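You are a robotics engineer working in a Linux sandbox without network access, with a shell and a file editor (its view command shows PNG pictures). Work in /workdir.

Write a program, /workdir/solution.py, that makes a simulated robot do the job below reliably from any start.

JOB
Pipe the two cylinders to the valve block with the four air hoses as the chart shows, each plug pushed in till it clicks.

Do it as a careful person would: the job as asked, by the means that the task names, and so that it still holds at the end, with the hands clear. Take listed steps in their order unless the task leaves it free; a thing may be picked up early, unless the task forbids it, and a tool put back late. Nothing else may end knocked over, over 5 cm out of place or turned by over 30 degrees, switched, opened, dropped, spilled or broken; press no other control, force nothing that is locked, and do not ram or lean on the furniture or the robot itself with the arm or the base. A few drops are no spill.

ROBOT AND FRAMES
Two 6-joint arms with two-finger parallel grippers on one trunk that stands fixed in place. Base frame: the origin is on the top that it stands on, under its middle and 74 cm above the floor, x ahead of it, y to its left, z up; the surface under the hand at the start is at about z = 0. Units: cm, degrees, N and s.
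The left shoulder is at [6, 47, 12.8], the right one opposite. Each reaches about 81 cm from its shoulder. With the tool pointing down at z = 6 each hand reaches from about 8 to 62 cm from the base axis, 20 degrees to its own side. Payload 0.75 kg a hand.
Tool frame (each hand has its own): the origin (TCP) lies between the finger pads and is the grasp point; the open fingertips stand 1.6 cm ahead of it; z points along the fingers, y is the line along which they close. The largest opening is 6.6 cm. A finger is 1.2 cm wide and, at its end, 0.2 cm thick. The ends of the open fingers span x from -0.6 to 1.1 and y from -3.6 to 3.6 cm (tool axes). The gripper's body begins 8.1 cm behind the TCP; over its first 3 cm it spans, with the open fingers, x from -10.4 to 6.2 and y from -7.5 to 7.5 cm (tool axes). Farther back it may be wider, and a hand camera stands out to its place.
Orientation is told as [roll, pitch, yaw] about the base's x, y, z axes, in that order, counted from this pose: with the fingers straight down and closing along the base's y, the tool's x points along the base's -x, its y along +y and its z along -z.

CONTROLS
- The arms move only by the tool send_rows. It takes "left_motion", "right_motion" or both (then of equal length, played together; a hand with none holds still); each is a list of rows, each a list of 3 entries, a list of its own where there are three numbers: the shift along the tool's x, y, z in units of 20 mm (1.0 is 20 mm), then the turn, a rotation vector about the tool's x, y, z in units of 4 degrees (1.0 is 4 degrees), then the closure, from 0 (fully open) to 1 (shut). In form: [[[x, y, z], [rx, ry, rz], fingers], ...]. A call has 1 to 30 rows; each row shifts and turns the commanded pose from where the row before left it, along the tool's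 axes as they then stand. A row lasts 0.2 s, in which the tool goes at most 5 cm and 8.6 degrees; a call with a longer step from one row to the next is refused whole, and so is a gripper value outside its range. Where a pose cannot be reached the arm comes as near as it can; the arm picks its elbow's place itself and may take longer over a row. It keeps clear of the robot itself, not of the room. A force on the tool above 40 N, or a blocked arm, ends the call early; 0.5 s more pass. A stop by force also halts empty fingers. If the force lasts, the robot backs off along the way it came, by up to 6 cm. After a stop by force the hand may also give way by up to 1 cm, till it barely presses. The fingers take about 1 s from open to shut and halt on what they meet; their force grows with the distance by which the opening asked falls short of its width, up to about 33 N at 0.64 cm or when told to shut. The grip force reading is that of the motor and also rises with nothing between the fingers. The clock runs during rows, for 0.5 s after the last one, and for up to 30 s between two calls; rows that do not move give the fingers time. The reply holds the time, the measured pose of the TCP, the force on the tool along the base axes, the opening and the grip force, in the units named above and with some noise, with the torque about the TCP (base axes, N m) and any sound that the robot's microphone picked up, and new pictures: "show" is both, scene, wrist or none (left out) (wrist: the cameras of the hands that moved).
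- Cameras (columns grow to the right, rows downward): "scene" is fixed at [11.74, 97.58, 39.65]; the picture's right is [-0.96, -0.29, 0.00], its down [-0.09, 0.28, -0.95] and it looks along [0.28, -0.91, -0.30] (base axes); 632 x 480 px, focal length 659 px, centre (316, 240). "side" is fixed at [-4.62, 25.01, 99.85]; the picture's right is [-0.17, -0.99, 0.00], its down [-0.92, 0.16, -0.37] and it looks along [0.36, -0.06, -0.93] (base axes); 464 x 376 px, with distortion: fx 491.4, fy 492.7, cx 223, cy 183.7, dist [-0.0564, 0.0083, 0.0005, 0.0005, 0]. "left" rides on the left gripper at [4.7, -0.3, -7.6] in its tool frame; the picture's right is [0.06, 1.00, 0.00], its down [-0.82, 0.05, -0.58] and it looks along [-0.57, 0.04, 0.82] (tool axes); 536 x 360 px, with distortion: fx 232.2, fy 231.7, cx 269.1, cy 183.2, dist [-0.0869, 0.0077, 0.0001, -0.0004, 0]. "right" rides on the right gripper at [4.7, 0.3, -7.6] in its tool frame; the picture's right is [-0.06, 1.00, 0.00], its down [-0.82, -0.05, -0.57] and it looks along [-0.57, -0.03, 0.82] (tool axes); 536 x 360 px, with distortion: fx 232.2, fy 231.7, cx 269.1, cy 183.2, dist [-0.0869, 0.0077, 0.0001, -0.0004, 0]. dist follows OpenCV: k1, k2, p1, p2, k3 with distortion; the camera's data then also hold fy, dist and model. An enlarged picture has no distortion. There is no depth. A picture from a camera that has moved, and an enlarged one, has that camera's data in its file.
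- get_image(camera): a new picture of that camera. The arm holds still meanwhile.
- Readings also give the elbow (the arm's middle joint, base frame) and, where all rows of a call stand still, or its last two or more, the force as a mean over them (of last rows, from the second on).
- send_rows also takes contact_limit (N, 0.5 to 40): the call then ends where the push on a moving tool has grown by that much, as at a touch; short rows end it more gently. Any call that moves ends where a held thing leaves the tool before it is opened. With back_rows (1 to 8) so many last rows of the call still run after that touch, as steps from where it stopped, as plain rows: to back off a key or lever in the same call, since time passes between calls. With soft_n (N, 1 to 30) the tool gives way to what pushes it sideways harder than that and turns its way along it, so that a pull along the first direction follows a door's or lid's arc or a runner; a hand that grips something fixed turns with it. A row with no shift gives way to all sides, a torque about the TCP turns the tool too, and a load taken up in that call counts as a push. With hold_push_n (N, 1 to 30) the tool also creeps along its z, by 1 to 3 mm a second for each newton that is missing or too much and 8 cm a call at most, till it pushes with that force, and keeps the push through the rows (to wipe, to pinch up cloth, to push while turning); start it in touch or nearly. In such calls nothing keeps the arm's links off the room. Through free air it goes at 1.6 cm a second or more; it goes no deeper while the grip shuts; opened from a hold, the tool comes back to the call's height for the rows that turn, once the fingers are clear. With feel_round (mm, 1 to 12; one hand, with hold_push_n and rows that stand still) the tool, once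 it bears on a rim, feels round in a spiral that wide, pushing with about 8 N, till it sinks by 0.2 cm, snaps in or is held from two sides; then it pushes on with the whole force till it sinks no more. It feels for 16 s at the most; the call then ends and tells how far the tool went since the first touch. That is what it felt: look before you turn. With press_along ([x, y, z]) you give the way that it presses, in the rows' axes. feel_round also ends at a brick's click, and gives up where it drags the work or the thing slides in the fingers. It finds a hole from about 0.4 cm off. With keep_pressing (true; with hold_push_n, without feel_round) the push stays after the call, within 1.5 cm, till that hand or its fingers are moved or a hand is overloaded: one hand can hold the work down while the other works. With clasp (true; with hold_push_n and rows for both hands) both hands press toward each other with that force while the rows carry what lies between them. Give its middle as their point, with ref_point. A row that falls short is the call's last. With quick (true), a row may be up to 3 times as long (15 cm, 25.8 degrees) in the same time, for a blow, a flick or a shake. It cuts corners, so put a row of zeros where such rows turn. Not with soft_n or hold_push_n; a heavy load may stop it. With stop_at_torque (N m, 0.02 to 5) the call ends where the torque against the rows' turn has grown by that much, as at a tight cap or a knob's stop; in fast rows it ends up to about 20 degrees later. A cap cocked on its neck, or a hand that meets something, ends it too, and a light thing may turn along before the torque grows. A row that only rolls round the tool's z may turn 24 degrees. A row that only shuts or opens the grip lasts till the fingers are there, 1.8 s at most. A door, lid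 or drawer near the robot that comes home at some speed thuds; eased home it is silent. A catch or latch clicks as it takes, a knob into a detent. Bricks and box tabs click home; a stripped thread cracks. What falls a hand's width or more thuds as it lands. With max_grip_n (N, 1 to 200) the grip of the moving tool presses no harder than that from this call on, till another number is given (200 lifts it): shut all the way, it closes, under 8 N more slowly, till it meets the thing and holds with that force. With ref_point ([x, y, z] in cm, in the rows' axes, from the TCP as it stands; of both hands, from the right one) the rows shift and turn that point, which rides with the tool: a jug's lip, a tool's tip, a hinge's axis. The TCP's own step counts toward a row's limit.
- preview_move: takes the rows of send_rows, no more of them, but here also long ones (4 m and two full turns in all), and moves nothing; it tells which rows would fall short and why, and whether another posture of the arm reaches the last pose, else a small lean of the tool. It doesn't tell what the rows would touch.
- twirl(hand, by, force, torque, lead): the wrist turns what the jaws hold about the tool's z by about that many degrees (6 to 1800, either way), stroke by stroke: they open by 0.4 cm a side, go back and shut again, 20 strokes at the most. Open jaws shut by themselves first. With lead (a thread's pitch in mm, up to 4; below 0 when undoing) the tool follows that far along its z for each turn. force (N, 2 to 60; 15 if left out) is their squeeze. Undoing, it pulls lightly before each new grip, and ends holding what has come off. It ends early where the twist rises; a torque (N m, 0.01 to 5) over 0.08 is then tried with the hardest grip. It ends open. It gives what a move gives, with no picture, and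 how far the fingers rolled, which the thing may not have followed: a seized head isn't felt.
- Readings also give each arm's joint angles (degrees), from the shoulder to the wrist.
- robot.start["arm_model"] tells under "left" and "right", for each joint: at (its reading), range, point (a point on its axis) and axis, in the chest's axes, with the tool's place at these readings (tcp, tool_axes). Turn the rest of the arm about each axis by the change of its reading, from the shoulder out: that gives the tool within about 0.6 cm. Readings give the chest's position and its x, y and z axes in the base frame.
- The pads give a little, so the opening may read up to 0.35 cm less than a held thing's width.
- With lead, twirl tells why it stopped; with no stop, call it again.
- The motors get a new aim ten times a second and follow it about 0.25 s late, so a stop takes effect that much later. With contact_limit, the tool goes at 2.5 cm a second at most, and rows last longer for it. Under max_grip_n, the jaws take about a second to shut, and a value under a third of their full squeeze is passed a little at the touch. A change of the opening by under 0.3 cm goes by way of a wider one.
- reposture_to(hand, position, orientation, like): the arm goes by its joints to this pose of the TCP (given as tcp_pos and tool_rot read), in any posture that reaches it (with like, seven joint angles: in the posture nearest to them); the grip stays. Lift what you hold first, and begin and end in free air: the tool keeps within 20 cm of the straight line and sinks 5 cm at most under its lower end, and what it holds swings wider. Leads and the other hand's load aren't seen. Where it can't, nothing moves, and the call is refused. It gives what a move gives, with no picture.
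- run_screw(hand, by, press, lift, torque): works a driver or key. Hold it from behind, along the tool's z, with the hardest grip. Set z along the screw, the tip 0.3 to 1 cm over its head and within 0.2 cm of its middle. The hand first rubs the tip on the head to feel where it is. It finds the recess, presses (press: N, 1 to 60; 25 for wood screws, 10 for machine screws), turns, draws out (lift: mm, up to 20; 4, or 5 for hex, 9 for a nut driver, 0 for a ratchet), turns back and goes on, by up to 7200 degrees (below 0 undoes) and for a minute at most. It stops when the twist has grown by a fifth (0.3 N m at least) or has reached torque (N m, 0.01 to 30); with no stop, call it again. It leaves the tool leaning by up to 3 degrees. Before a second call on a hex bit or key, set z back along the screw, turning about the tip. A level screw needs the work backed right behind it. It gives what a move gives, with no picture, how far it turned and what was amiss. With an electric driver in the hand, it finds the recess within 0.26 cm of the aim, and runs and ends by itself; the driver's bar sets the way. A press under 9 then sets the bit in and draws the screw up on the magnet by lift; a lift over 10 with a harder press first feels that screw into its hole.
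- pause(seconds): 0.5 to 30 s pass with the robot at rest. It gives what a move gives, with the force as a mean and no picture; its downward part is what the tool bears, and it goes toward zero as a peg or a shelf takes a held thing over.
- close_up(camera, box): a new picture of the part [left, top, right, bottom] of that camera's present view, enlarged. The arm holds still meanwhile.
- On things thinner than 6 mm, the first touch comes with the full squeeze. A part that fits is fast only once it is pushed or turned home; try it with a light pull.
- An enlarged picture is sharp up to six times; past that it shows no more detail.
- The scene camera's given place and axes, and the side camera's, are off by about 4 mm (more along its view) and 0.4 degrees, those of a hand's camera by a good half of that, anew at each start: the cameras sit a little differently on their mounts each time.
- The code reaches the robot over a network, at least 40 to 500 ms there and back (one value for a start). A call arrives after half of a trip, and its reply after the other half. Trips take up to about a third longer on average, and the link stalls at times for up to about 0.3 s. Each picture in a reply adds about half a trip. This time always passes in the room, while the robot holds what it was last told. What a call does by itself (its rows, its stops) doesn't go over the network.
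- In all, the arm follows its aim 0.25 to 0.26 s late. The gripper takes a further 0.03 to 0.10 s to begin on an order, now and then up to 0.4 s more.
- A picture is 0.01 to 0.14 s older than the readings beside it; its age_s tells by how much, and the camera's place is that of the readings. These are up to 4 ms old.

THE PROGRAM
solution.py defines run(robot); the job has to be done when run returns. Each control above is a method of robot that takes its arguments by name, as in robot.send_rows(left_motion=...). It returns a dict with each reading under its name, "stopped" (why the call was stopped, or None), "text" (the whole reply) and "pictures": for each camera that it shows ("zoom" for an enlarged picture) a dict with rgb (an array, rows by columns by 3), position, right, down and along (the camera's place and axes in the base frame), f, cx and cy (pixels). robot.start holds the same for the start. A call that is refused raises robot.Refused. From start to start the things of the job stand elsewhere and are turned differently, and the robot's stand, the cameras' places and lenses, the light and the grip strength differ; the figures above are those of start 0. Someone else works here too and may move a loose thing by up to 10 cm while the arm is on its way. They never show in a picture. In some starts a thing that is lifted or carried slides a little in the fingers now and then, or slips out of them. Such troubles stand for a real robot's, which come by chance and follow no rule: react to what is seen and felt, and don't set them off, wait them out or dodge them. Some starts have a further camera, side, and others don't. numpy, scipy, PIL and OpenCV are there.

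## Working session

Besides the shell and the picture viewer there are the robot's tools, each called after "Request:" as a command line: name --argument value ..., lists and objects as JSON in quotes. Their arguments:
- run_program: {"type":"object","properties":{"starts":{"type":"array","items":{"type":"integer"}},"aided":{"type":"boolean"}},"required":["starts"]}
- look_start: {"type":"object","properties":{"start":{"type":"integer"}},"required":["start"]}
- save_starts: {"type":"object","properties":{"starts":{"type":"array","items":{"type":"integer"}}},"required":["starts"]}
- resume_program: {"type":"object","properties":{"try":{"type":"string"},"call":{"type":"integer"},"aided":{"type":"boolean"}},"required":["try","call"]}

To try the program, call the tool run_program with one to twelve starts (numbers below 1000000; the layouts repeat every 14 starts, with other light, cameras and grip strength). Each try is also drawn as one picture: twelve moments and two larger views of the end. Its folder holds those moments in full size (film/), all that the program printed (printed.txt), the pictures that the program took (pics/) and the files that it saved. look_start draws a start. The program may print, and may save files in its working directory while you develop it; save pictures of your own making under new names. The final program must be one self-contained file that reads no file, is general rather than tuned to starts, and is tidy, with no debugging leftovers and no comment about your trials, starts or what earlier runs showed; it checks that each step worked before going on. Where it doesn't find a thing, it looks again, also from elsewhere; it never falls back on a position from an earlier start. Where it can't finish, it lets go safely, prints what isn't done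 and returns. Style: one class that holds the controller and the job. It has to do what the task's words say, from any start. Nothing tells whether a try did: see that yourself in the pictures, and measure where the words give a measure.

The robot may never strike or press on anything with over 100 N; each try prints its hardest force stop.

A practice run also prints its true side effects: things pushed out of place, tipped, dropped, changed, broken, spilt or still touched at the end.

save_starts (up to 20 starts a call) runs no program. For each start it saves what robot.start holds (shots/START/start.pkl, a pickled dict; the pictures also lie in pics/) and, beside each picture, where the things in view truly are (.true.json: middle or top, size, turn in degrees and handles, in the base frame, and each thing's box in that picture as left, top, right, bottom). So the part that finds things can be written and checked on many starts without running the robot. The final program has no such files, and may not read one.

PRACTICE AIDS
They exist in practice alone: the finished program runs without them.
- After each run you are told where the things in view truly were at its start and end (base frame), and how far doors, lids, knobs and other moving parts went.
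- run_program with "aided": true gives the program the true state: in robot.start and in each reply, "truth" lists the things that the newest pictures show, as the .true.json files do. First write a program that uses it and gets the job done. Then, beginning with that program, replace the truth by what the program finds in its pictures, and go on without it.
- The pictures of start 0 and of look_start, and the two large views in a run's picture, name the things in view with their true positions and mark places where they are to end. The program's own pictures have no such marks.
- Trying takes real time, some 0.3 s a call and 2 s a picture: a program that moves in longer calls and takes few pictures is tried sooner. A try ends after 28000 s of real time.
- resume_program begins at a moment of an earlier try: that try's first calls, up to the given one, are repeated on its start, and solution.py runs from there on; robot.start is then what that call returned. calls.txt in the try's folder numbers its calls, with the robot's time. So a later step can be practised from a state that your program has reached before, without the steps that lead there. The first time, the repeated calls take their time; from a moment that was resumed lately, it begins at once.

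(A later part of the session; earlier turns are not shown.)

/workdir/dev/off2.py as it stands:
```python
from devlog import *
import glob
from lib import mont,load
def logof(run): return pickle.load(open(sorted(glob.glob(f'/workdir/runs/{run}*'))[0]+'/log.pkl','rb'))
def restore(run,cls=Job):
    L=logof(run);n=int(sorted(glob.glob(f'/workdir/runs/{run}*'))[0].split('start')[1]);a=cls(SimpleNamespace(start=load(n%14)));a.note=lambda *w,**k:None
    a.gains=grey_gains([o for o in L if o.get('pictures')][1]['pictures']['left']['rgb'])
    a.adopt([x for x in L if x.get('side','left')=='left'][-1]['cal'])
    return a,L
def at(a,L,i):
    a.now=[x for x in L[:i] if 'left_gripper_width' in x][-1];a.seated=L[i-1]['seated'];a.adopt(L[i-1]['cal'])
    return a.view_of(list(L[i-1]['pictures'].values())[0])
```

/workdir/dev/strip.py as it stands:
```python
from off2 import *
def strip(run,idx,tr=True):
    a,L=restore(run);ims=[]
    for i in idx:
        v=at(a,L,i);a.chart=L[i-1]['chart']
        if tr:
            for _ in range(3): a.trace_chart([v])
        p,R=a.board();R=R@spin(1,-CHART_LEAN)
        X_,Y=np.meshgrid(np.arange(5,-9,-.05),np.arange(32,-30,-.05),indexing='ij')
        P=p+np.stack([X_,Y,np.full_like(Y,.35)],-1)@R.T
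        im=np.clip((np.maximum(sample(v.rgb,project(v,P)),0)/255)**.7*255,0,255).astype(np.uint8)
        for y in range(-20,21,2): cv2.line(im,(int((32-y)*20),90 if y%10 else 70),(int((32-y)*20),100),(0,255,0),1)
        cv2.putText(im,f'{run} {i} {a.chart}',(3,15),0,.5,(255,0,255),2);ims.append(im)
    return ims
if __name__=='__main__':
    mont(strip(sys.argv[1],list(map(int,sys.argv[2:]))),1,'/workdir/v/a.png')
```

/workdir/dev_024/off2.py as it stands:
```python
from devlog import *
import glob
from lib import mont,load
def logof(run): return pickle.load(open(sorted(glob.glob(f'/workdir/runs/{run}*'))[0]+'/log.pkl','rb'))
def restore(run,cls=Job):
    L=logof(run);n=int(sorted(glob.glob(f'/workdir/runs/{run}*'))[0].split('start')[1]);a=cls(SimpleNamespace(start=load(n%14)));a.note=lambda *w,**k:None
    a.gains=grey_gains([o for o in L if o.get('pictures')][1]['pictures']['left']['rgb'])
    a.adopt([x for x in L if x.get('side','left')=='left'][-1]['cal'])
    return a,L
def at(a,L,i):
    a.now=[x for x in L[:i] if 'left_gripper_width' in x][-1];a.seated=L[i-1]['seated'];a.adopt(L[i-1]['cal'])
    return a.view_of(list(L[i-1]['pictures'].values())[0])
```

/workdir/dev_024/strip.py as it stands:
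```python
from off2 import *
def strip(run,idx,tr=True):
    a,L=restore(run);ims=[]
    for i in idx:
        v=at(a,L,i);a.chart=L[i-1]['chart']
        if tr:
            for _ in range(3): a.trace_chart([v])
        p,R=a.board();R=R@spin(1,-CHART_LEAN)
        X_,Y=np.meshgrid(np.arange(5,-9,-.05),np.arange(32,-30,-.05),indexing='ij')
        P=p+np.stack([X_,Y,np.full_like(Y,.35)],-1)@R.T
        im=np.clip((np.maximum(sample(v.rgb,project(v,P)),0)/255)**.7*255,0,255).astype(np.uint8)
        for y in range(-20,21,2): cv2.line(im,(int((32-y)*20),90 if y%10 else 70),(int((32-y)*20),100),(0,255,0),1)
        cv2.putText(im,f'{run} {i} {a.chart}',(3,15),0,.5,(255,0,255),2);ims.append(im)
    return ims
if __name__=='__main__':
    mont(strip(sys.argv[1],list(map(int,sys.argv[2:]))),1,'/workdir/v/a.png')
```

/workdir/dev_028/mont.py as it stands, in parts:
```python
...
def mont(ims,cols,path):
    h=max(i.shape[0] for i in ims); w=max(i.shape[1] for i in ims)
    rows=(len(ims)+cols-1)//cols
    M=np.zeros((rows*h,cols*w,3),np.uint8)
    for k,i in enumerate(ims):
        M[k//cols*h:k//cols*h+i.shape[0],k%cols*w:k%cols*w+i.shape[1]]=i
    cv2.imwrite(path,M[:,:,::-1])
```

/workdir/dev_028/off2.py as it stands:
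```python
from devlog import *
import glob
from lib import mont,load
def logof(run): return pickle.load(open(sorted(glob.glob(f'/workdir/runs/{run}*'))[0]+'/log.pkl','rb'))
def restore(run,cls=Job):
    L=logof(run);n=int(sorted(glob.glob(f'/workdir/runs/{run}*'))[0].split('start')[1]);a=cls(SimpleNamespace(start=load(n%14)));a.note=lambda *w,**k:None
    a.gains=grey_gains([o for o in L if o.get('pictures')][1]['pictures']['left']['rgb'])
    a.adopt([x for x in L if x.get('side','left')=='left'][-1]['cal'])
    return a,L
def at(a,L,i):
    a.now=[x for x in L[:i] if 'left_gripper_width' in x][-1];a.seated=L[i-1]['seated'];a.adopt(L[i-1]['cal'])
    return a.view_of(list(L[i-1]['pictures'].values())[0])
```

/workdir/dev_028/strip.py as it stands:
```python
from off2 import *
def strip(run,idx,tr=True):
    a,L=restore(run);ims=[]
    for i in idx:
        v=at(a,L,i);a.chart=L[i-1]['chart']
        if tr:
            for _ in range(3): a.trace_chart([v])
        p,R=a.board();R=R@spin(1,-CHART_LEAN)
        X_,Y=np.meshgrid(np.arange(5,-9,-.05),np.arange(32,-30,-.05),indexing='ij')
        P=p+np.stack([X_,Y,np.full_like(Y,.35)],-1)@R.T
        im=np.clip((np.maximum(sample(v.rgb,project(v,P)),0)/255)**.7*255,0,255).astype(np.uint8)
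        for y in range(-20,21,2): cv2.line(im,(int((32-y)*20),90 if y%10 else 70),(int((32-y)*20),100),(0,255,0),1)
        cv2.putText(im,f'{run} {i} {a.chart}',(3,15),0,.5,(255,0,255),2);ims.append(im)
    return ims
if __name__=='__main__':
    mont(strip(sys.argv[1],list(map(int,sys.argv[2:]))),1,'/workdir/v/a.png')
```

Request:
run_program --starts '[0,11,10,5,4]' --aided true

```text
start 0: the program ran to its end; ended at 120 s after 69 calls; force stops 2, the hardest at 40 N; side effects: none; picture: runs/030_start0/film.png
truly, at the start (base frame, cm): blue air hose middle [42.6, 6.4, 0.3]; blue hose plug middle [43.2, 27.4, 0.6], turned 179.0 degrees; blue hose plug middle [42.2, -14.5, 0.6], turned 0.0 degrees; yellow air hose middle [38.0, 21.1, 0.3]; yellow hose plug middle [39.2, 42.0, 0.6], turned -4.0 degrees; yellow hose plug middle [36.8, 0.2, 0.6], turned 177.0 degrees; red air hose middle [48.9, 21.5, 0.4]; red hose plug middle [51.7, 42.2, 0.7], turned -12.0 degrees; red hose plug middle [46.3, 0.8, 0.6], turned 175.0 degrees; black air hose middle [41.3, 12.7, 0.5]; black hose plug middle [40.7, 33.6, 0.6], turned -180.0 degrees; black hose plug middle [45.4, -7.7, 0.6], turned 19.0 degrees; air line chart middle [58.2, 15.1, 13.3], turned -90.0 degrees; plug-in relay middle [31.8, -22.8, 2.0], turned -90.0 degrees; red fuse middle [25.8, -22.8, 1.9], turned -90.0 degrees; terminal plug middle [19.8, -26.0, 1.7], turned -90.0 degrees
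truly, at the end (base frame, cm): blue air hose middle [42.6, 6.4, 0.3]; blue hose plug middle [43.2, 27.4, 0.6], turned 179.0 degrees; blue hose plug middle [42.2, -14.5, 0.6], turned 0.0 degrees; yellow air hose middle [38.0, 21.1, 0.3]; yellow hose plug middle [39.2, 42.0, 0.6], turned -3.0 degrees; yellow hose plug middle [36.8, 0.2, 0.6], turned 177.0 degrees; red air hose middle [48.9, 53.5, 0.9]; red hose plug middle [52.3, 65.2, -9.0], turned -5.0 degrees; red hose plug middle [39.9, 44.7, 0.7], turned -109.0 degrees; black air hose middle [41.3, 12.7, 0.5]; black hose plug middle [40.7, 33.6, 0.6], turned -180.0 degrees; black hose plug middle [45.4, -7.7, 0.6], turned 19.0 degrees; air line chart middle [57.6, 39.4, 13.3], turned -98.0 degrees; plug-in relay middle [31.8, -22.8, 2.0], turned -90.0 degrees; red fuse middle [25.8, -22.8, 1.9], turned -90.0 degrees; main board middle [43.8, -30.0, 2.5], turned -90.0 degrees

start 11: the program ran to its end; ended at 113 s after 79 calls; force stops 1, the hardest at 40 N; side effects: none; picture: runs/030_start11/film.png
truly, at the start (base frame, cm): blue air hose middle [44.1, 6.8, 0.3]; blue hose plug middle [43.0, 27.7, 0.6], turned -177.0 degrees; blue hose plug middle [45.4, -14.2, 0.6], turned 3.0 degrees; yellow air hose middle [35.5, 14.9, 1.4]; yellow hose plug middle [31.8, 35.0, 1.9], turned -104.0 degrees; yellow hose plug middle [36.7, -5.9, 0.6], turned 0.0 degrees; red air hose middle [47.6, 21.4, 0.4]; red hose plug middle [50.2, 42.2, 0.7], turned -16.0 degrees; red hose plug middle [45.5, 0.7, 0.7], turned 173.0 degrees; black air hose middle [38.0, 23.2, 0.3]; black hose plug middle [36.0, 44.1, 0.6], turned -171.0 degrees; black hose plug middle [40.0, 2.3, 0.6], turned 5.0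 degrees; plug-in relay middle [31.8, -22.8, 2.0], turned -90.0 degrees; red fuse middle [25.8, -22.8, 1.9], turned -90.0 degrees; terminal plug middle [19.8, -26.0, 1.7], turned -90.0 degrees; plug-in relay middle [31.8, -27.6, 2.0], turned -90.0 degrees
truly, at the end (base frame, cm): blue air hose middle [46.8, 27.9, 0.5]; blue hose plug middle [47.8, 48.8, 0.8], turned -10.0 degrees; blue hose plug middle [45.3, 7.0, 0.7], turned 174.0 degrees; yellow air hose middle [35.5, 14.9, 1.4]; yellow hose plug middle [31.8, 35.0, 1.9], turned -104.0 degrees; yellow hose plug middle [36.7, -5.9, 0.6], turned 0.0 degrees; red air hose middle [44.2, 48.7, 0.9]; red hose plug middle [51.3, 58.2, -0.4], turned -17.0 degrees; red hose plug middle [30.2, 49.8, 0.7], turned -129.0 degrees; black air hose middle [38.0, 23.2, 0.3]; black hose plug middle [36.0, 44.1, 0.6], turned -171.0 degrees; black hose plug middle [40.0, 2.3, 0.6], turned 5.0 degrees; air line chart middle [59.0, 24.8, 13.3], turned -86.0 degrees; plug-in relay middle [31.8, -22.8, 2.0], turned -90.0 degrees; main board middle [43.8, -30.0, 2.5], turned -90.0 degrees; plug-in relay middle [31.8, -27.6, 2.0], turned -90.0 degrees

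start 10: the program ran to its end; ended at 108 s after 70 calls; force stops 1, the hardest at 40 N; side effects: none; picture: runs/030_start10/film.png
truly, at the start (base frame, cm): blue air hose middle [47.8, 4.8, 0.3]; blue hose plug middle [47.9, 25.8, 0.6], turned 179.0 degrees; blue hose plug middle [47.9, -16.2, 0.6], turned 0.0 degrees; yellow air hose middle [42.2, 22.7, 0.3]; yellow hose plug middle [47.0, 43.0, 0.6], turned -11.0 degrees; yellow hose plug middle [39.3, 2.1, 0.6], turned -178.0 degrees; red air hose middle [52.8, 20.4, 0.4]; red hose plug middle [55.3, 41.1, 0.7], turned 176.0 degrees; red hose plug middle [50.8, -0.2, 0.7], turned -4.0 degrees; black air hose middle [42.8, 23.6, 0.3]; black hose plug middle [41.9, 44.5, 0.6], turned 180.0 degrees; black hose plug middle [44.3, 2.7, 0.6], turned -4.0 degrees; red fuse middle [30.8, -22.8, 1.9], turned -90.0 degrees; plug-in relay middle [36.8, -22.8, 2.0], turned -90.0 degrees; terminal plug middle [24.8, -26.0, 1.7], turned -90.0 degrees; yellow fuse middle [30.8, -27.6, 1.9], turned -90.0 degrees
truly, at the end (base frame, cm): blue air hose middle [47.8, 4.8, 0.3]; blue hose plug middle [47.9, 25.8, 0.7], turned 179.0 degrees; blue hose plug middle [47.8, -16.2, 0.7], turned 0.0 degrees; yellow air hose middle [42.2, 22.7, 0.3]; yellow hose plug middle [47.0, 43.0, 0.6], turned -11.0 degrees; yellow hose plug middle [39.3, 2.1, 0.6], turned -178.0 degrees; red air hose middle [48.6, 49.4, 1.9]; red hose plug middle [57.7, 59.0, -2.1], turned -33.0 degrees; red hose plug middle [34.2, 49.8, 1.1], turned -150.0 degrees; black air hose middle [42.8, 23.5, 0.3]; black hose plug middle [41.7, 44.5, 0.7], turned 1.0 degrees; black hose plug middle [44.2, 2.7, 0.7], turned -4.0 degrees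; air line chart middle [63.2, 28.1, 13.3], turned -84.0 degrees; plug-in relay middle [36.8, -22.8, 2.0], turned -90.0 degrees; main board middle [48.8, -30.0, 2.5], turned -90.0 degrees; plug-in relay middle [36.8, -27.6, 2.0], turned -90.0 degrees

start 5: the program crashed; ended at 91 s after 53 calls; force stops 2, the hardest at 48 N; side effects: al chart is still touched; picture: runs/030_start5/film.png
truly, at the start (base frame, cm): blue air hose middle [47.0, 8.8, 0.4]; blue hose plug middle [42.5, 29.0, 0.6], turned -158.0 degrees; blue hose plug middle [52.3, -11.0, 0.7], turned 14.0 degrees; yellow air hose middle [36.9, 22.0, 0.3]; yellow hose plug middle [37.1, 43.0, 0.6], turned -1.0 degrees; yellow hose plug middle [36.5, 1.0, 0.6], turned 179.0 degrees; red air hose middle [46.2, 20.1, 0.3]; red hose plug middle [45.8, 41.0, 0.6], turned 2.0 degrees; red hose plug middle [46.4, -0.9, 0.6], turned -179.0 degrees; black air hose middle [40.4, 20.5, 0.3]; black hose plug middle [40.6, 41.4, 0.7], turned 179.0 degrees; black hose plug middle [40.1, -0.5, 0.7], turned -1.0 degrees; plug-in relay middle [31.8, -37.2, 2.0], turned -90.0 degrees; relay unit chassis middle [30.3, -56.0, 4.1], turned -90.0 degrees; plug-in relay middle [31.8, -32.4, 2.0], turned -90.0 degrees; power converter middle [25.8, -37.2, 1.8], turned -90.0 degrees
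truly, at the end (base frame, cm): blue air hose middle [47.6, 8.1, 0.5]; blue hose plug middle [43.4, 28.6, 0.7], turned -164.0 degrees; blue hose plug middle [55.8, -10.2, 0.7], turned 41.0 degrees; yellow air hose middle [36.9, 22.0, 0.3]; yellow hose plug middle [37.1, 43.0, 0.6], turned -1.0 degrees; yellow hose plug middle [36.5, 1.0, 0.6], turned 179.0 degrees; red air hose middle [46.2, 20.1, 0.3]; red hose plug middle [45.9, 41.0, 0.7], turned 2.0 degrees; red hose plug middle [46.5, -0.9, 0.7], turned -177.0 degrees; black air hose middle [40.4, 20.5, 0.3]; black hose plug middle [40.6, 41.4, 0.7], turned 179.0 degrees; black hose plug middle [40.1, -0.5, 0.7], turned -1.0 degrees; air line chart middle [60.4, 14.3, 13.3], turned -90.0 degrees; main board middle [43.8, -30.0, 2.5], turned -90.0 degrees; plug-in relay middle [31.8, -22.8, 2.0], turned -90.0 degrees; plug-in relay middle [31.8, -27.6, 2.0], turned -90.0 degrees

Traceback (most recent call last):
  File "solution.py", line 3, in run
    def run(robot): E(robot).go()
                    ~~~~~~~~~~~^^
  File "/workdir/dev/devlog.py", line 37, in go
    try: s.run()
         ~~~~~^^
  File "/workdir/dev/exp1.py", line 25, in run
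    h.take('blue',plug);h.shot()
    ~~~~~~^^^^^^^^^^^^^
  File "/workdir/dev/p4_job.py", line 298, in take
    self.check_hold(colour)
    ~~~~~~~~~~~~~~~^^^^^^^^
  File "/workdir/dev/p4_job.py", line 275, in check_hold
    raise RuntimeError('the plug is not between the fingers')
RuntimeError: the plug is not between the fingers

start 4: the program ran to its end; ended at 120 s after 69 calls; force stops 2, the hardest at 40 N; side effects: none; picture: runs/030_start4/film.png
truly, at the start (base frame, cm): blue air hose middle [41.7, 24.6, 0.5]; blue hose plug middle [38.7, 45.0, 0.7], turned 14.0 degrees; blue hose plug middle [38.8, 4.2, 0.7], turned 168.0 degrees; yellow air hose middle [39.7, 7.8, 0.4]; yellow hose plug middle [34.8, 27.7, 0.6], turned 25.0 degrees; yellow hose plug middle [40.5, -13.1, 0.6], turned -179.0 degrees; red air hose middle [47.7, 21.3, 0.4]; red hose plug middle [50.6, 42.0, 0.7], turned 176.0 degrees; red hose plug middle [45.5, 0.6, 0.6], turned -5.0 degrees; black air hose middle [38.0, 13.6, 0.4]; black hose plug middle [46.9, 32.2, 0.7], turned 147.0 degrees; black hose plug middle [36.0, -6.7, 0.6], turned 7.0 degrees; plug-in relay middle [31.8, -37.2, 2.0], turned -90.0 degrees; relay unit chassis middle [30.3, -56.0, 4.1], turned -90.0 degrees; plug-in relay middle [31.8, -32.4, 2.0], turned -90.0 degrees; power converter middle [25.8, -37.2, 1.8], turned -90.0 degrees
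truly, at the end (base frame, cm): blue air hose middle [41.5, 24.6, 0.5]; blue hose plug middle [38.1, 44.9, 0.6], turned -158.0 degrees; blue hose plug middle [38.6, 4.3, 0.7], turned -17.0 degrees; yellow air hose middle [39.7, 7.7, 0.4]; yellow hose plug middle [34.7, 27.7, 0.7], turned 25.0 degrees; yellow hose plug middle [40.5, -13.1, 0.7], turned -179.0 degrees; red air hose middle [48.8, 50.8, 2.4]; red hose plug middle [51.9, 60.5, -6.5], turned -34.0 degrees; red hose plug middle [40.5, 45.0, 1.1], turned -103.0 degrees; black air hose middle [38.0, 13.6, 0.3]; black hose plug middle [46.6, 32.4, 0.7], turned 157.0 degrees; black hose plug middle [35.8, -6.7, 0.7], turned 7.0 degrees; air line chart middle [58.4, 34.6, 13.3], turned -96.0 degrees; plug-in relay middle [31.8, -22.8, 2.0], turned -90.0 degrees; red fuse middle [25.8, -22.8, 1.9], turned -90.0 degrees; main board middle [43.8, -30.0, 2.5], turned -90.0 degrees
```

```bash
cd /workdir; for n in 0 11 10; do echo == $n; grep -v PIC runs/030_start$n/trace.txt | tail -34 | cut -c1-200 | head -28; done; echo == 5;  grep -v PIC runs/030_start5/trace.txt | tail -14 | cut -c1-200
```

```text
== 0
    > leg 2.0 [ 32.  32.  84. -11.  93. -20.]
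36 run<go 67.8 [17.19 13.47  5.66] F [0.6, -0.5, 1.6] w 1.13   
       [([50.4, 41.4, 0.7], -8.0), ([40.1, 29.0, 4.7], 42.0), ([58.2, 14.4, 13.3], -89.0)] [24.73, -40.21, 24.86] [0.7, -0.2, -0.2] [0.6, -0.5, 1.6]
38 steady<run 73.0 [ 25.35 -14.56   9.44] F [-2.8, -5.4, 1.2] w 0.02 R  
39 steady<run 76.6 [ 29.47 -13.54   6.85] F [-8.9, -6.5, 6.5] w 0.02 R  
40 steady<run 79.4 [ 29.54 -11.58   6.61] F [0.5, 0.1, -0.2] w 0.02 R stopped in row 10 (right hand): the force on the tool passed its limit at 40 N (the readin 
41 steady<run 83.0 [29.67 -8.29  6.63] F [1.6, 0.2, -0.3] w 0.02 R stopped in row 14 (right hand): the force on the tool passed its limit at 40 N (the readin 
       [([51.1, 46.8, 0.7], 0.0), ([39.9, 29.0, 4.5], 36.0), ([60.4, 20.1, 13.3], -90.0)] [24.73, -40.21, 24.86] [0.7, -0.2, -0.2] [0.6, -0.5, 1.6]
43 run<go 87.5 [22.   27.88  4.03] F [5.5, -3.4, -2.0] w 1.12   
       [([51.0, 46.7, 0.7], 1.0), ([45.2, 43.5, 3.1], -5.0), ([60.4, 20.0, 13.3], -90.0)] [53.76, 7.65, 6.62] [-0.5, -1.0, 0.3] [5.5, -3.4, -2.0]
45 run<go 89.8 [22.06 30.67  3.95] F [4.9, -3.4, -1.3] w 1.12   
       [([51.2, 48.1, 0.7], -1.0), ([45.2, 46.3, 3.1], -8.0), ([60.2, 21.1, 13.3], -90.0)] [53.55, 7.84, 6.62] [-0.2, -1.1, 0.0] [4.9, -3.4, -1.3]
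47 run<go 91.9 [22.05 33.95  4.1 ] F [6.0, -1.9, -1.2] w 1.12   
       [([51.3, 51.3, 0.7], -2.0), ([45.2, 49.6, 3.2], -17.0), ([60.1, 23.3, 13.3], -90.0)] [53.39, 7.98, 6.63] [-1.6, -0.1, 1.1] [6.0, -1.9, -1.2]
49 run<go 94.1 [21.96 36.97  3.97] F [5.8, -3.3, -1.1] w 1.12   
       [([51.4, 54.3, 0.7], -2.0), ([45.1, 52.6, 3.1], -11.0), ([60.0, 25.5, 13.3], -90.0)] [53.38, 7.98, 6.64] [-0.2, -0.6, 0.4] [5.8, -3.3, -1.1]
51 run<go 96.3 [22.   39.93  4.  ] F [5.7, -1.6, -1.9] w 1.12   
       [([51.4, 57.2, 0.5], 0.0), ([45.2, 55.6, 3.1], -10.0), ([60.1, 27.8, 13.3], -90.0)] [53.4, 7.97, 6.65] [-1.4, 0.5, 0.4] [5.7, -1.6, -1.9]
53 run<go 98.4 [22.   43.14  4.  ] F [5.5, -0.6, -1.7] w 1.12   
       [([45.2, 58.8, 3.1], -13.0), ([60.1, 30.5, 13.3], -90.0)] [53.44, 7.94, 6.65] [-0.8, 0.5, 0.0] [5.5, -0.6, -1.7]
55 run<go 100.3 [21.93 46.15  4.05] F [-3.3, -1.2, 0.2] w 1.12   
       [([45.1, 61.8, 3.2], -14.0), ([59.6, 33.0, 13.3], -92.0)] [53.74, 7.67, 6.64] [-0.8, -0.1, -0.6] [-3.3, -1.2, 0.2]
57 run<go 102.4 [22.01 48.99  4.07] F [-4.3, -2.0, 1.2] w 1.12   
       [([45.2, 64.6, 3.3], -13.0), ([58.9, 35.0, 13.3], -94.0)] [53.75, 7.66, 6.63] [0.1, 0.2, -0.4] [-4.3, -2.0, 1.2]
59 run<go 104.5 [21.99 51.92  3.89] F [-4.1, -2.5, 0.1] w 1.12   
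       [([45.1, 67.6, 3.1], -8.0), ([58.2, 37.1, 13.3], -96.0)] [53.75, 7.65, 6.62] [-0.1, 0.0, -0.1] [-4.1, -2.5, 0.1]
61 run<go 106.8 [21.99 54.96  4.05] F [-3.4, -3.0, 0.3] w 1.12   
       [([45.1, 70.6, 3.3], -11.0), ([57.6, 39.4, 13.3], -98.0)] [53.76, 7.64, 6.62] [0.2, 0.2, -0.1] [-3.4, -3.0, 0.3]
== 11
    > held [-0.14  0.   -0.01] 64.8 0.5 0.61
46 run<go 68.5 [17.07 13.51  5.57] F [-0.4, -0.4, 1.3] w 1.18   
       [([49.7, 41.6, 0.7], -6.0), ([40.0, 29.0, 4.5], -102.0), ([58.1, 14.5, 13.3], -89.0)] [24.57, -40.21, 24.85] [0.4, 0.7, 0.1] [-0.4, -0.4, 1.3]
48 steady<run 73.3 [ 25.32 -14.53   9.14] F [-3.6, -4.9, -0.1] w 0.04 R  
49 steady<run 76.8 [ 29.52 -13.73   6.36] F [-8.1, -5.7, 7.8] w 0.04 R  
50 steady<run 79.2 [ 29.64 -11.95   6.17] F [-0.1, -1.1, 0.0] w 0.04 R stopped in row 9 (right hand): the force on the tool passed its limit at 40 N (the reading 
51 steady<run 82.7 [29.76 -8.96  6.08] F [-27.5, -19.1, 19.2] w 0.0 R  
       [([50.7, 46.3, 0.7], 4.0), ([39.9, 29.1, 4.4], -100.0), ([60.4, 19.5, 13.3], -90.0)] [24.57, -40.21, 24.85] [0.4, 0.7, 0.1] [-0.4, -0.4, 1.3]
53 run<go 86.9 [21.9  27.84  4.02] F [6.0, -2.7, -1.5] w 1.18   
       [([50.6, 46.3, 0.7], 5.0), ([45.1, 43.5, 3.1], -147.0), ([60.4, 19.6, 13.3], -90.0)] [52.78, 6.88, 6.08] [-26.4, -17.8, 18.7] [6.0, -2.7, -1.5]
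55 run<go 88.6 [22.08 31.01  4.06] F [5.0, -1.6, -1.3] w 1.18   
       [([50.6, 46.3, 0.7], 5.0), ([45.3, 46.7, 3.1], -148.0), ([60.4, 19.6, 13.3], -90.0)] [52.78, 6.9, 6.08] [-25.5, -16.8, 17.9] [5.0, -1.6, -1.3]
57 run<go 90.1 [22.03 33.95  3.98] F [5.3, -2.8, -1.0] w 1.18   
       [([50.6, 46.3, 0.7], 5.0), ([45.3, 49.6, 3.1], -146.0), ([60.4, 19.6, 13.3], -90.0)] [52.78, 6.91, 6.08] [-26.0, -17.5, 18.9] [5.3, -2.8, -1.0]
59 run<go 91.8 [22.08 37.04  4.03] F [5.6, -2.2, -2.0] w 1.18   
       [([50.6, 46.3, 0.7], 5.0), ([45.3, 52.7, 3.1], -149.0), ([60.4, 19.6, 13.3], -90.0)] [52.79, 6.94, 6.1] [-26.8, -16.7, 19.1] [5.6, -2.2, -2.0]
61 run<go 93.4 [22.08 39.55  4.  ] F [4.5, -2.5, -0.6] w 1.18   
       [([50.6, 46.5, 0.7], 5.0), ([45.3, 55.2, 3.1], -150.0), ([60.4, 19.9, 13.3], -90.0)] [52.8, 7.02, 6.09] [-11.2, -4.8, 12.1] [4.5, -2.5, -0.6]
63 run<go 95.2 [22.3  41.25  3.9 ] F [-2.3, -8.1, -0.6] w 1.18   
       [([50.6, 47.0, 0.7], 5.0), ([45.5, 56.9, 3.0], -153.0), ([60.4, 20.5, 13.3], -90.0)] [52.79, 7.68, 6.03] [-19.8, -8.1, 15.9] [-2.3, -8.1, -0.6]
65 run<go 97.0 [22.5  44.28  3.86] F [-2.5, -12.9, -0.1] w 1.18   
       [([50.7, 49.2, 0.7], 5.0), ([45.6, 60.3, 3.0], -154.0), ([60.4, 21.9, 13.3], -90.0)] [52.66, 8.55, 5.79] [-11.6, 2.6, 12.5] [-2.5, -12.9, -0.1]
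67 run<go 98.9 [22.05 48.89  4.08] F [-1.4, -17.2, -1.4] w 1.18   
       [([50.7, 53.6, 0.7], 5.0), ([45.2, 64.5, 3.3], -147.0), ([60.4, 23.6, 13.3], -90.0)] [52.43, 8.69, 5.37] [-10.1, 5.0, 9.6] [-1.4, -17.2, -1.4]
69 run<go 100.5 [22.17 51.55  4.01] F [-2.5, -17.5, -1.1] w 1.18   
       [([50.8, 56.3, 0.6], 2.0), ([45.3, 67.2, 3.2], -145.0), ([60.4, 24.8, 13.3], -90.0)] [52.28, 8.77, 5.11] [-10.7, 5.3, 8.6] [-2.5, -17.5, -1.1]
71 run<go 102.2 [21.87 55.49  4.17] F [-1.1, -15.0, -1.4] w 1.18   
       [([51.1, 59.1, -2.3], -11.0), ([45.0, 71.1, 3.4], -144.0), ([60.4, 26.7, 13.3], -90.0)] [52.16, 8.86, 4.9] [-9.2, 5.6, 7.7] [-1.1, -15.0, -1.4]
== 10
    > leg 2.0 [ 28.  43.  63. -13. 101. -25.]
37 run<go 62.6 [17.   13.66  5.56] F [-0.7, -1.3, 0.9] w 1.17   
       [([54.2, 40.5, 0.7], -6.0), ([44.8, 29.3, 4.6], -145.0), ([63.0, 14.4, 13.3], -89.0)] [24.74, -40.31, 24.76] [0.4, -0.2, 1.1] [-0.7, -1.3, 0.9]
39 steady<run 67.7 [ 25.16 -14.38   9.42] F [-5.1, -5.9, 0.7] w 0.0 R  
40 steady<run 71.2 [ 27.75 -12.86   8.1 ] F [-17.9, -14.6, 9.2] w 0.0 R  
41 steady<run 73.3 [ 27.6  -10.86   7.94] F [-0.3, 0.0, -1.4] w 0.0 R stopped in row 8 (right hand): the force on the tool passed its limit at 40 N (the reading 
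42 steady<run 76.2 [27.87 -7.42  8.12] F [-24.2, -13.8, 15.5] w 0.0 R  
       [([56.3, 46.6, 0.7], -3.0), ([44.7, 29.4, 4.5], -144.0), ([65.4, 20.8, 13.3], -90.0)] [24.74, -40.31, 24.76] [0.4, -0.2, 1.1] [-0.7, -1.3, 0.9]
44 run<go 80.4 [21.93 27.89  3.95] F [6.5, -1.8, -1.7] w 1.17   
       [([56.2, 46.6, 0.7], -2.0), ([50.1, 43.6, 3.2], -179.0), ([65.4, 20.9, 13.3], -90.0)] [58.52, 8.38, 8.13] [-19.1, -9.4, 15.7] [6.5, -1.8, -1.7]
46 run<go 82.2 [21.98 31.03  4.03] F [5.1, -1.2, -2.5] w 1.17   
       [([56.2, 46.6, 0.7], -2.0), ([50.1, 46.8, 3.3], -178.0), ([65.4, 20.9, 13.3], -90.0)] [58.52, 8.39, 8.13] [-18.2, -7.8, 15.2] [5.1, -1.2, -2.5]
48 run<go 83.8 [21.98 33.85  4.11] F [6.0, -2.2, -1.1] w 1.17   
       [([56.2, 46.6, 0.7], -2.0), ([50.2, 49.6, 3.4], -179.0), ([65.4, 20.9, 13.3], -90.0)] [58.52, 8.4, 8.13] [-17.4, -7.9, 15.2] [6.0, -2.2, -1.1]
50 run<go 85.5 [22.16 36.37  3.9 ] F [6.6, -3.1, -2.5] w 1.17   
       [([56.2, 46.5, 0.7], -2.0), ([50.3, 52.1, 3.2], -180.0), ([65.4, 20.9, 13.3], -90.0)] [58.52, 8.41, 8.13] [-18.2, -6.8, 13.8] [6.6, -3.1, -2.5]
52 run<go 87.3 [22.4  37.48  3.81] F [7.0, -10.4, -2.8] w 1.17   
       [([56.3, 46.3, 0.7], -3.0), ([50.6, 53.3, 3.1], 177.0), ([65.4, 21.1, 13.3], -90.0)] [58.54, 8.54, 8.12] [-11.6, -0.5, 13.1] [7.0, -10.4, -2.8]
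54 run<go 89.5 [21.91 42.72  3.8 ] F [0.4, -9.6, -3.0] w 1.17   
       [([56.1, 50.9, 0.7], 2.0), ([50.1, 58.6, 3.1], -180.0), ([65.4, 23.3, 13.3], -90.0)] [58.24, 8.85, 7.62] [-7.7, 4.4, 8.2] [0.4, -9.6, -3.0]
56 run<go 91.3 [22.32 45.48  4.42] F [-1.7, -12.1, -0.8] w 1.17   
       [([56.1, 53.2, 0.7], 7.0), ([50.5, 61.3, 3.7], -179.0), ([65.4, 24.6, 13.3], -90.0)] [58.08, 8.97, 7.36] [-6.2, 6.9, 8.2] [-1.7, -12.1, -0.8]
58 run<go 93.0 [21.96 49.2   4.16] F [-3.6, -9.1, -0.2] w 1.17   
       [([56.9, 57.3, 0.3], -2.0), ([50.1, 65.1, 3.4], -178.0), ([65.4, 26.6, 13.3], -90.0)] [57.94, 9.03, 7.14] [-8.1, 3.4, 5.3] [-3.6, -9.1, -0.2]
60 run<go 94.6 [22.07 52.1   3.99] F [-3.2, -11.3, -0.6] w 1.17   
       [([57.6, 58.9, -2.0], -12.0), ([50.3, 67.9, 3.3], -178.0), ([65.4, 28.1, 13.3], -90.0)] [57.88, 9.06, 6.99] [-6.7, 5.1, 5.6] [-3.2, -11.3, -0.6]
62 run<go 96.2 [21.98 55.06  4.09] F [-3.2, -12.3, -0.3] w 1.17   
       [([58.2, 59.6, -5.1], -18.0), ([50.2, 70.8, 3.4], -178.0), ([65.3, 29.5, 13.6], -90.0)] [57.81, 9.09, 6.94] [-6.3, 4.4, 5.7] [-3.2, -12.3, -0.3]
== 5
42 steady<run 78.2 [30.67 12.26  8.52] F [-11.2, 1.0, 10.3] w 0.0   
43 steady<run 79.7 [30.75 12.16  8.52] F [-4.0, 3.9, 5.0] w 0.0  stopped in row 3 (left hand): the force on the tool passed its limit at 44 N (the readings 
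44 steady<run 81.2 [30.77 12.17  8.52] F [-1.9, 3.2, 3.9] w 0.0  stopped in row 4 (left hand): the force on the tool passed its limit at 48 N (the readings 
       [([43.4, 28.6, 0.7], -164.0), ([55.8, -10.2, 0.7], 41.0), ([60.4, 14.3, 13.3], -90.0)] [52.04, -11.17, 8.56] [1.4, 0.6, 0.4] [-1.9, 3.2, 3.9]
    > grasp 4.3 32 60
46 take<run 83.6 [ 28.32 -25.85   4.41] F [1.0, 1.4, 1.6] w 3.29 R  
    > lying None
48 creep<set_down 85.3 [ 28.29 -25.88   2.99] F [-5.5, -6.2, 1.1] w 3.29 R  
49 set_down<take 86.3 [ 28.38 -25.62   2.49] F [-5.4, -6.4, 0.9] w 3.29 R  
50 set_down<take 87.3 [ 28.31 -25.7    1.94] F [-0.7, 0.0, 1.8] w 3.29 R  
51 set_down<take 88.3 [ 28.26 -25.68   1.76] F [3.6, 3.3, 3.9] w 3.28 R  
    > down [-0.01  0.09 -0.06]
52 take<run 89.7 [ 28.1  -25.76   1.6 ] F [0.7, 0.2, 1.4] w 0.0 R  
53 take<run 90.7 [ 27.91 -25.84   2.22] F [0.0, -0.2, -3.5] w 0.0 R  
```

```bash
cd /workdir; python3 - <<'E'
import cv2,numpy as np
a=cv2.imread('shots/0/pics/000_scene.png') if __import__('os').path.exists('shots/0/pics/000_scene.png') else None
import glob;print(glob.glob('shots/0/*'),glob.glob('shots/0/pics/*'))
a=cv2.imread(glob.glob('shots/0/pics/*scene.png')[0])
g=lambda im:np.clip((im/255.)**.6*255,0,255).astype(np.uint8)
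b=np.hstack([cv2.resize(a[250:430,20:260],None,fx=3,fy=3,interpolation=cv2.INTER_CUBIC),cv2.resize(a[80:260,270:410],None,fx=3,fy=3,interpolation=cv2.INTER_CUBIC)])
cv2.imwrite('v/a.png',g(b))
E
ls runs/022_start4 runs/023_start0 runs/017_start0| head -40
```

```text
['shots/0/start.pkl', 'shots/0/pics'] ['shots/0/pics/000_scene.png', 'shots/0/pics/000_left.json', 'shots/0/pics/000_left.png', 'shots/0/pics/000_side.true.json', 'shots/0/pics/000_scene.json', 'shots/0/pics/000_scene.true.json', 'shots/0/pics/000_right.true.json', 'shots/0/pics/000_right.png', 'shots/0/pics/000_left.true.json', 'shots/0/pics/000_side.json', 'shots/0/pics/000_right.json', 'shots/0/pics/000_side.png']
runs/017_start0:
calls.txt
film
film.png
fits.pkl
log.pkl
pics
printed.txt
solution.py

runs/022_start4:
calls.txt
film
film.png
fits.pkl
log.pkl
pics
printed.txt
solution.py

runs/023_start0:
calls.txt
film
film.png
fits.pkl
log.pkl
pics
printed.txt
solution.py
```

View /workdir/v/a.png

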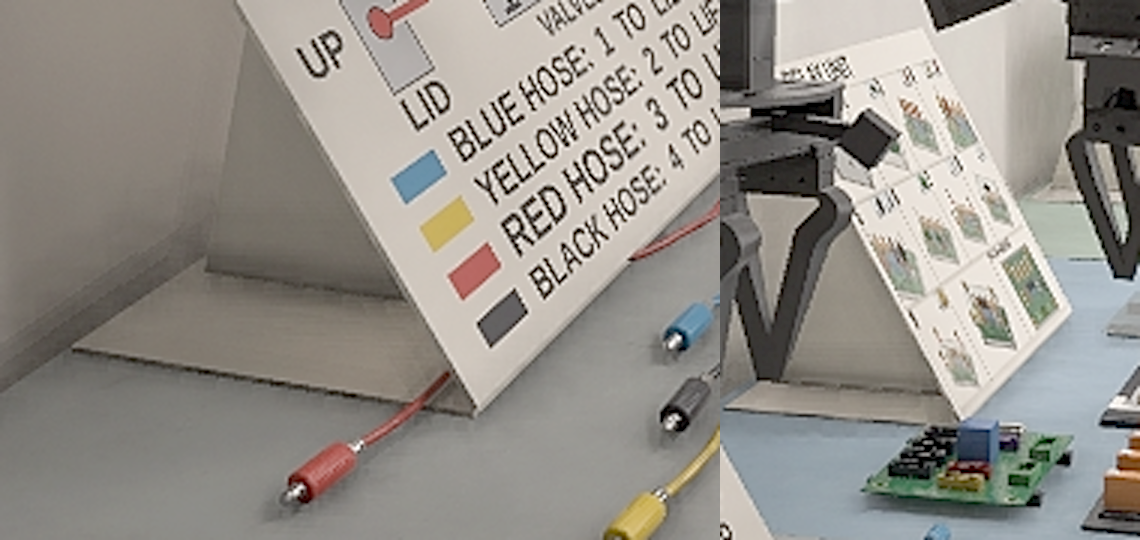

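```bash
cd /workdir; tail -32 runs/022_start4/printed.txt | cut -c1-230; echo; tail -28 runs/023_start0/printed.txt | cut -c1-230
```

```text
right_wrist_torque: [-0.07, -0.04, -0.03]
right_gripper_width: 0.26
right_gripper_force: 32.7
right_joint angles: [25.3
57 PIC shot<draw_clear ('red', array([27.4, 39.3,  0.9]), 76) [([57.6, 15.6, 13.3], -89.0)] 
       [('red hose', [50.7, 54.3, 0.9], -174.0, 76), ('red hose', [46.9, 16.5, 0.6], 26.0, 90), ('air line', [57.6, 15.6, 13.3], -89.0, 0)]
58 draw_clear<take 107.6 [ 30.38 -19.58   9.05] F [-0.8, 0.9, 2.5] w 0.26 R  
[-0.8, 0.9, 2.5]
59 draw_clear<take 112.5 [27.05 46.76  2.69] F [-4.0, -1.8, 0.2] w 1.12   
time: 112.5
left_tcp_pos: [50.12, 62.29, 2.95]
left_tool_rot: [11.6, 26.6, -130.0]
left_ft_force: [-4.0, -1.8, 0.2]
left_mean force: [-2.8, -1.11, 0.12]
left_wrist_torque: [0.03, 0.06, 0.03]
left_gripper_width: 1.12
left_gripper_force: 33.1
left_joint angles: [-17.5, 16.5, 0.0, 113.8, -10.7, 21.3, -141.3]
left_elbow: [19.47, 51.14, 39.79]
right_tcp_pos: [52.97, -4.41, 8.96]
right_tool_rot: [90.8, -58.2, 1.9]
right_ft_force: [-0.3, 0.6, 1.7]
right_mean force: [-0.74, 1.02, 2.19]
right_wrist_torque: [-0.09, -0.04, -0.07]
right_gripper_width: 0.26
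right_gripper_force: 33.0
right_joint angles: [25
60 PIC shot<draw_clear ('red', array([27.4, 46.9,  1.4]), 75) [([57.6, 15.6, 13.3], -89.0)] 
       [('red hose', [50.7, 61.9, 1.4], -171.0, 75), ('red hose', [46.0, 22.0, 0.7], 2.0, 90), ('air line', [57.6, 15.6, 13.3], -89.0, 0)]
61 draw_clear<take 114.4 [ 30.39 -19.59   9.05] F [0.1, 0.2, 2.9] w 0.26 R  
[0.1, 0.2, 2.9]
ABORT

57 PIC shot<draw_clear ('red', array([29.2, 31.4,  1.7]), 92) [([55.6, 19.0, 13.7], -93.0)] 
       [('red hose', [52.5, 46.4, 1.7], -36.0, 92), ('red hose', [44.4, 7.8, 0.7], -174.0, 90), ('air line', [55.6, 19.0, 13.7], -93.0, 1)]
58 draw_clear<take 106.8 [ 26.59 -15.69   8.87] F [-0.1, 1.0, 0.4] w 0.37 R  
[-0.1, 1.0, 0.4]
59 draw_clear<take 112.0 [28.27 39.87  2.57] F [-0.8, -0.2, -0.2] w 0.0  stopped in row 20 (left hand): the held thing left the tool; the commanded pose is now the 
time: 112.0
left_tcp_pos: [51.43, 55.61, 2.5]
left_tool_rot: [18.6, 24.9, -122.6]
left_ft_force: [-0.8, -0.2, -0.2]
left_mean force: [-2.78, -9.25, 0.24]
left_wrist_torque: [0.0, -0.12, 0.01]
left_gripper_width: 0.0
left_gripper_force: 25.6
left_joint angles: [-8.5, 16.1, 0.0, 116.5, -17.6, 17.8, -119.9]
left_elbow: [20.24, 49.16, 39.96]
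right_tcp_pos: [51.6, -1.83, 10.36]
right_tool_rot: [97.0, -58.1, -2.7]
right_ft_force: [-1.0, -1.1, -0.1]
right_mean force: [-0.73, 6.53, -0.34]
right_wrist_torque: [0.22, 0.0, -0.13]
right_gripper_width: 0.27
right_gripper_force: 33.0
right_joint angles: [28
60 PIC shot<draw_clear ('red', array([25.4, 31.6,  0.8]), 96) [([52.9, 19.7, 13.3], -85.0)] 
       [('red hose', [48.7, 46.6, 0.8], 0.0, 96), ('red hose', [42.8, 8.1, 0.7], -159.0, 90), ('air line', [52.9, 19.7, 13.3], -85.0, 0)]
61 draw_clear<take 113.9 [ 26.73 -15.78   8.84] F [-1.7, -2.1, -0.2] w 0.27 R  
[-1.7, -2.1, -0.2]
ABORT
```

```bash
cd /workdir; for n in 0 10 11 4 5; do echo == $n; f=runs/028_start$n/trace.txt; [ -f $f ] || f=runs/028_start$n/printed.txt; grep -E "> peel|PIC free_hose" $f | cut -c1-150; done | head -130
```

```text
== 0
23 PIC free_hose<prepare ('blue', array([19.9, 12.4,  0.6]), 90)  
    > peel [0.   5.38] [-1.13  2.36] -111 227 0
42 PIC free_hose<prepare ('blue', array([19.6, 12.2,  0.7]), 90) [([58.4, 15.1, 13.3], -89.0)] 
    > peel [0.   5.94] [-1.21  6.38] 161 319 0
61 PIC free_hose<prepare ('blue', array([19.6, 12.2,  0.7]), 90) [([57.4, 14.7, 13.3], -82.0)] 
    > peel [0.   8.74] [-1.2   9.08] 172 307 0
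80 PIC free_hose<prepare ('blue', array([19.5, 12.2,  0.7]), 90) [([56.4, 17.5, 13.3], -86.0)] 
    > peel [0.   7.94] [-1.19  8.46] 160 322 0
99 PIC free_hose<prepare ('blue', array([19.5, 12.2,  0.7]), 90) [([59.1, 17.4, 13.3], -87.0)] 
    > peel [ 0.   11.14] [-1.2  10.89] -165 290 0
117 PIC free_hose<prepare ('blue', array([18.5, 12.4,  0.7]), 90) [([57.2, 17.8, 13.3], -82.0)] 
    > peel [ 0.   10.74] [-1.2  11.18] 168 317 0
136 PIC free_hose<prepare ('blue', array([17.9, 12.3,  0.7]), 90) [([58.8, 18.0, 13.3], -86.0)] 
    > peel [ 0.   11.06] [-1.2  10.95] -170 297 0
154 PIC free_hose<prepare ('blue', array([16.8, 12.2,  0.7]), 90) [([57.6, 14.8, 13.3], -82.0)] 
    > peel [ 0.   13.54] [-1.2  13.68] -179 303 0
172 PIC free_hose<prepare ('blue', array([16.2, 12.2,  0.7]), 90) [([57.5, 17.7, 13.3], -86.0)] 
    > peel [ 0.   18.26] [-1.2  19.11] 329 162 0
190 PIC free_hose<prepare ('black', array([15.5, 18.5,  0.7]), 90) [([55.6, 20.8, 13.3], -88.0)] 
== 10
23 PIC free_hose<prepare ('blue', array([19.6, 10.8,  0.6]), 90)  
    > peel [0.   7.22] [-1.17  5.61] -126 252 0
41 PIC free_hose<prepare ('blue', array([18.7, 10.8,  0.7]), 90) [([61.8, 15.0, 13.3], -88.0)] 
    > peel [0.   9.06] [-1.2   9.26] 173 315 0
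60 PIC free_hose<prepare ('blue', array([18.7, 10.6,  0.7]), 90) [([61.9, 16.6, 13.3], -89.0)] 
    > peel [0.  8.9] [-1.19  9.63] 330 161 0
78 PIC free_hose<prepare ('blue', array([18.7, 10.5,  0.7]), 90) [([61.2, 15.1, 13.3], -84.0)] 
    > peel [ 0.   13.62] [-1.19 13.93] 171 321 0
93 PIC free_hose<prepare ('blue', array([18.6, 10.5,  0.7]), 90) [([61.2, 15.1, 13.3], -84.0)] 
    > peel [ 0.   13.38] [-1.2  13.65] 173 318 0
108 PIC free_hose<prepare ('blue', array([18.6, 10.5,  0.7]), 90) [([61.2, 15.1, 13.3], -84.0)] 
    > peel [ 0.  13.3] [-1.2  13.61] 171 320 0
123 PIC free_hose<prepare ('blue', array([18.6, 10.5,  0.7]), 90) [([61.2, 15.1, 13.3], -84.0)] 
    > peel [ 0.  13.3] [-1.2  13.55] 174 317 0
138 PIC free_hose<prepare ('blue', array([18.6, 10.5,  0.7]), 90) [([61.2, 15.1, 13.3], -84.0)] 
    > peel [ 0.   13.38] [-1.2  13.59] 175 316 0
153 PIC free_hose<prepare ('blue', array([18.6, 10.5,  0.7]), 90) [([61.2, 15.1, 13.3], -84.0)] 
    > peel [ 0.   13.46] [-1.19 13.66] 176 315 0
168 PIC free_hose<prepare ('blue', array([18.6, 10.5,  0.7]), 90) [([61.2, 15.1, 13.3], -85.0)] 
    > peel [ 0.  13.3] [-1.2  13.59] 172 319 0
183 PIC free_hose<prepare ('blue', array([18.6, 10.5,  0.7]), 90) [([61.2, 15.1, 13.3], -85.0)] 
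    > peel [ 0.   13.38] [-1.2  13.63] 174 317 0
198 PIC free_hose<prepare ('blue', array([18.6, 10.5,  0.7]), 90) [([61.2, 15.1, 13.3], -85.0)] 
    > peel [ 0.   13.14] [-1.2  13.36] 175 316 0
== 11
23 PIC free_hose<prepare ('blue', array([19.7, 12.7,  0.6]), 90)  
    > peel [0.   9.38] [-1.18  7.15] -118 237 0
40 PIC free_hose<prepare ('blue', array([19.3, 12.8,  0.7]), 90) [([57.3, 14.6, 13.3], -87.0)] 
    > peel [ 0.  10.5] [-1.2  11.13] 155 326 0
59 PIC free_hose<prepare ('blue', array([15.6, 12.4,  0.7]), 90) [([58.5, 16.0, 13.3], -85.0)] 
    > peel [ 0.  11.3] [-1.21 11.73] 165 319 0
78 PIC free_hose<prepare ('blue', array([15.5, 12. ,  0.7]), 90) [([58.3, 15.8, 13.3], -84.0)] 
    > peel [ 0.   12.26] [-1.21 12.3 ] -176 300 0
96 PIC free_hose<prepare ('blue', array([15.5, 12. ,  0.7]), 90) [([58.0, 14.8, 13.3], -84.0)] 
== 4
23 PIC free_hose<prepare ('yellow', array([11.5, 12.7,  0.6]), 90)  
    > peel [0.   8.42] [-1.17  6.59] -123 242 0
41 PIC free_hose<prepare ('yellow', array([11.4, 12.7,  0.7]), 90) [([56.9, 15.1, 13.3], -88.0)] 
    > peel [0.  9.3] [-1.19  9.91] 155 326 0
60 PIC free_hose<prepare ('yellow', array([11.3, 12.8,  0.7]), 90) [([58.6, 17.3, 13.3], -85.0)] 
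    > peel [ 0.  12.1] [-1.2  11.93] -168 292 0
78 PIC free_hose<prepare ('black', array([21.1, 18.3,  0.7]), 88) [([57.6, 18.3, 13.3], -83.0)] 
    > peel [ 0.   16.34] [-1.19 16.91] 161 324 0
97 PIC free_hose<prepare ('black', array([18.8, 19.6,  0.7]), 89) [([59.0, 21.9, 13.3], -87.0)] 
    > peel [ 0.  18.9] [-1.2  18.99] -181 316 0
116 PIC free_hose<prepare ('black', array([18.7, 19.6,  0.7]), 89) [([58.0, 22.9, 13.3], -84.0)] 
    > peel [ 0.   19.06] [-1.18 19.97] 328 171 0
134 PIC free_hose<prepare ('black', array([18.1, 20. ,  0.7]), 89) [([57.2, 20.7, 13.3], -81.0)] 
    > peel [ 0.   17.86] [-1.2 18.1] 177 323 0
149 PIC free_hose<prepare ('black', array([18.3, 19.9,  0.7]), 89) [([57.2, 20.7, 13.3], -81.0)] 
    > peel [ 0.  18.1] [-1.2 18.3] -181 321 0
163 PIC free_hose<prepare ('black', array([18.3, 19.9,  0.7]), 89) [([57.2, 20.7, 13.3], -81.0)] 
    > peel [ 0.   17.94] [-1.2  18.09] -179 318 0
176 PIC free_hose<prepare ('black', array([18.4, 19.9,  0.7]), 89) [([57.2, 20.7, 13.3], -81.0)] 
    > peel [ 0.   17.86] [-1.2  17.98] -177 317 0
189 PIC free_hose<prepare ('black', array([18.2, 19.9,  0.7]), 89) [([57.2, 20.7, 13.3], -81.0)] 
    > peel [ 0.   17.78] [-1.2  17.95] -180 319 0
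202 PIC free_hose<prepare ('black', array([18.3, 19.9,  0.7]), 89) [([57.2, 20.7, 13.3], -81.0)] 
    > peel [ 0.   18.02] [-1.2  18.14] -177 317 0
== 5
25 PIC free_hose<prepare ('yellow', array([ 13.2, -14. ,   0.6]), 90)  
```

```bash
cd /workdir/dev; python3 - <<'E'
from strip import *
ims=strip('028_start0',[154,172,190])+strip('028_start10',[78])+strip('028_start11',[96])+strip('028_start4',[134])
mont([cv2.resize(i[20:260],None,fx=.9,fy=.8) for i in ims],1,'/workdir/v/a.png')
E
```

```text
(no output)
```

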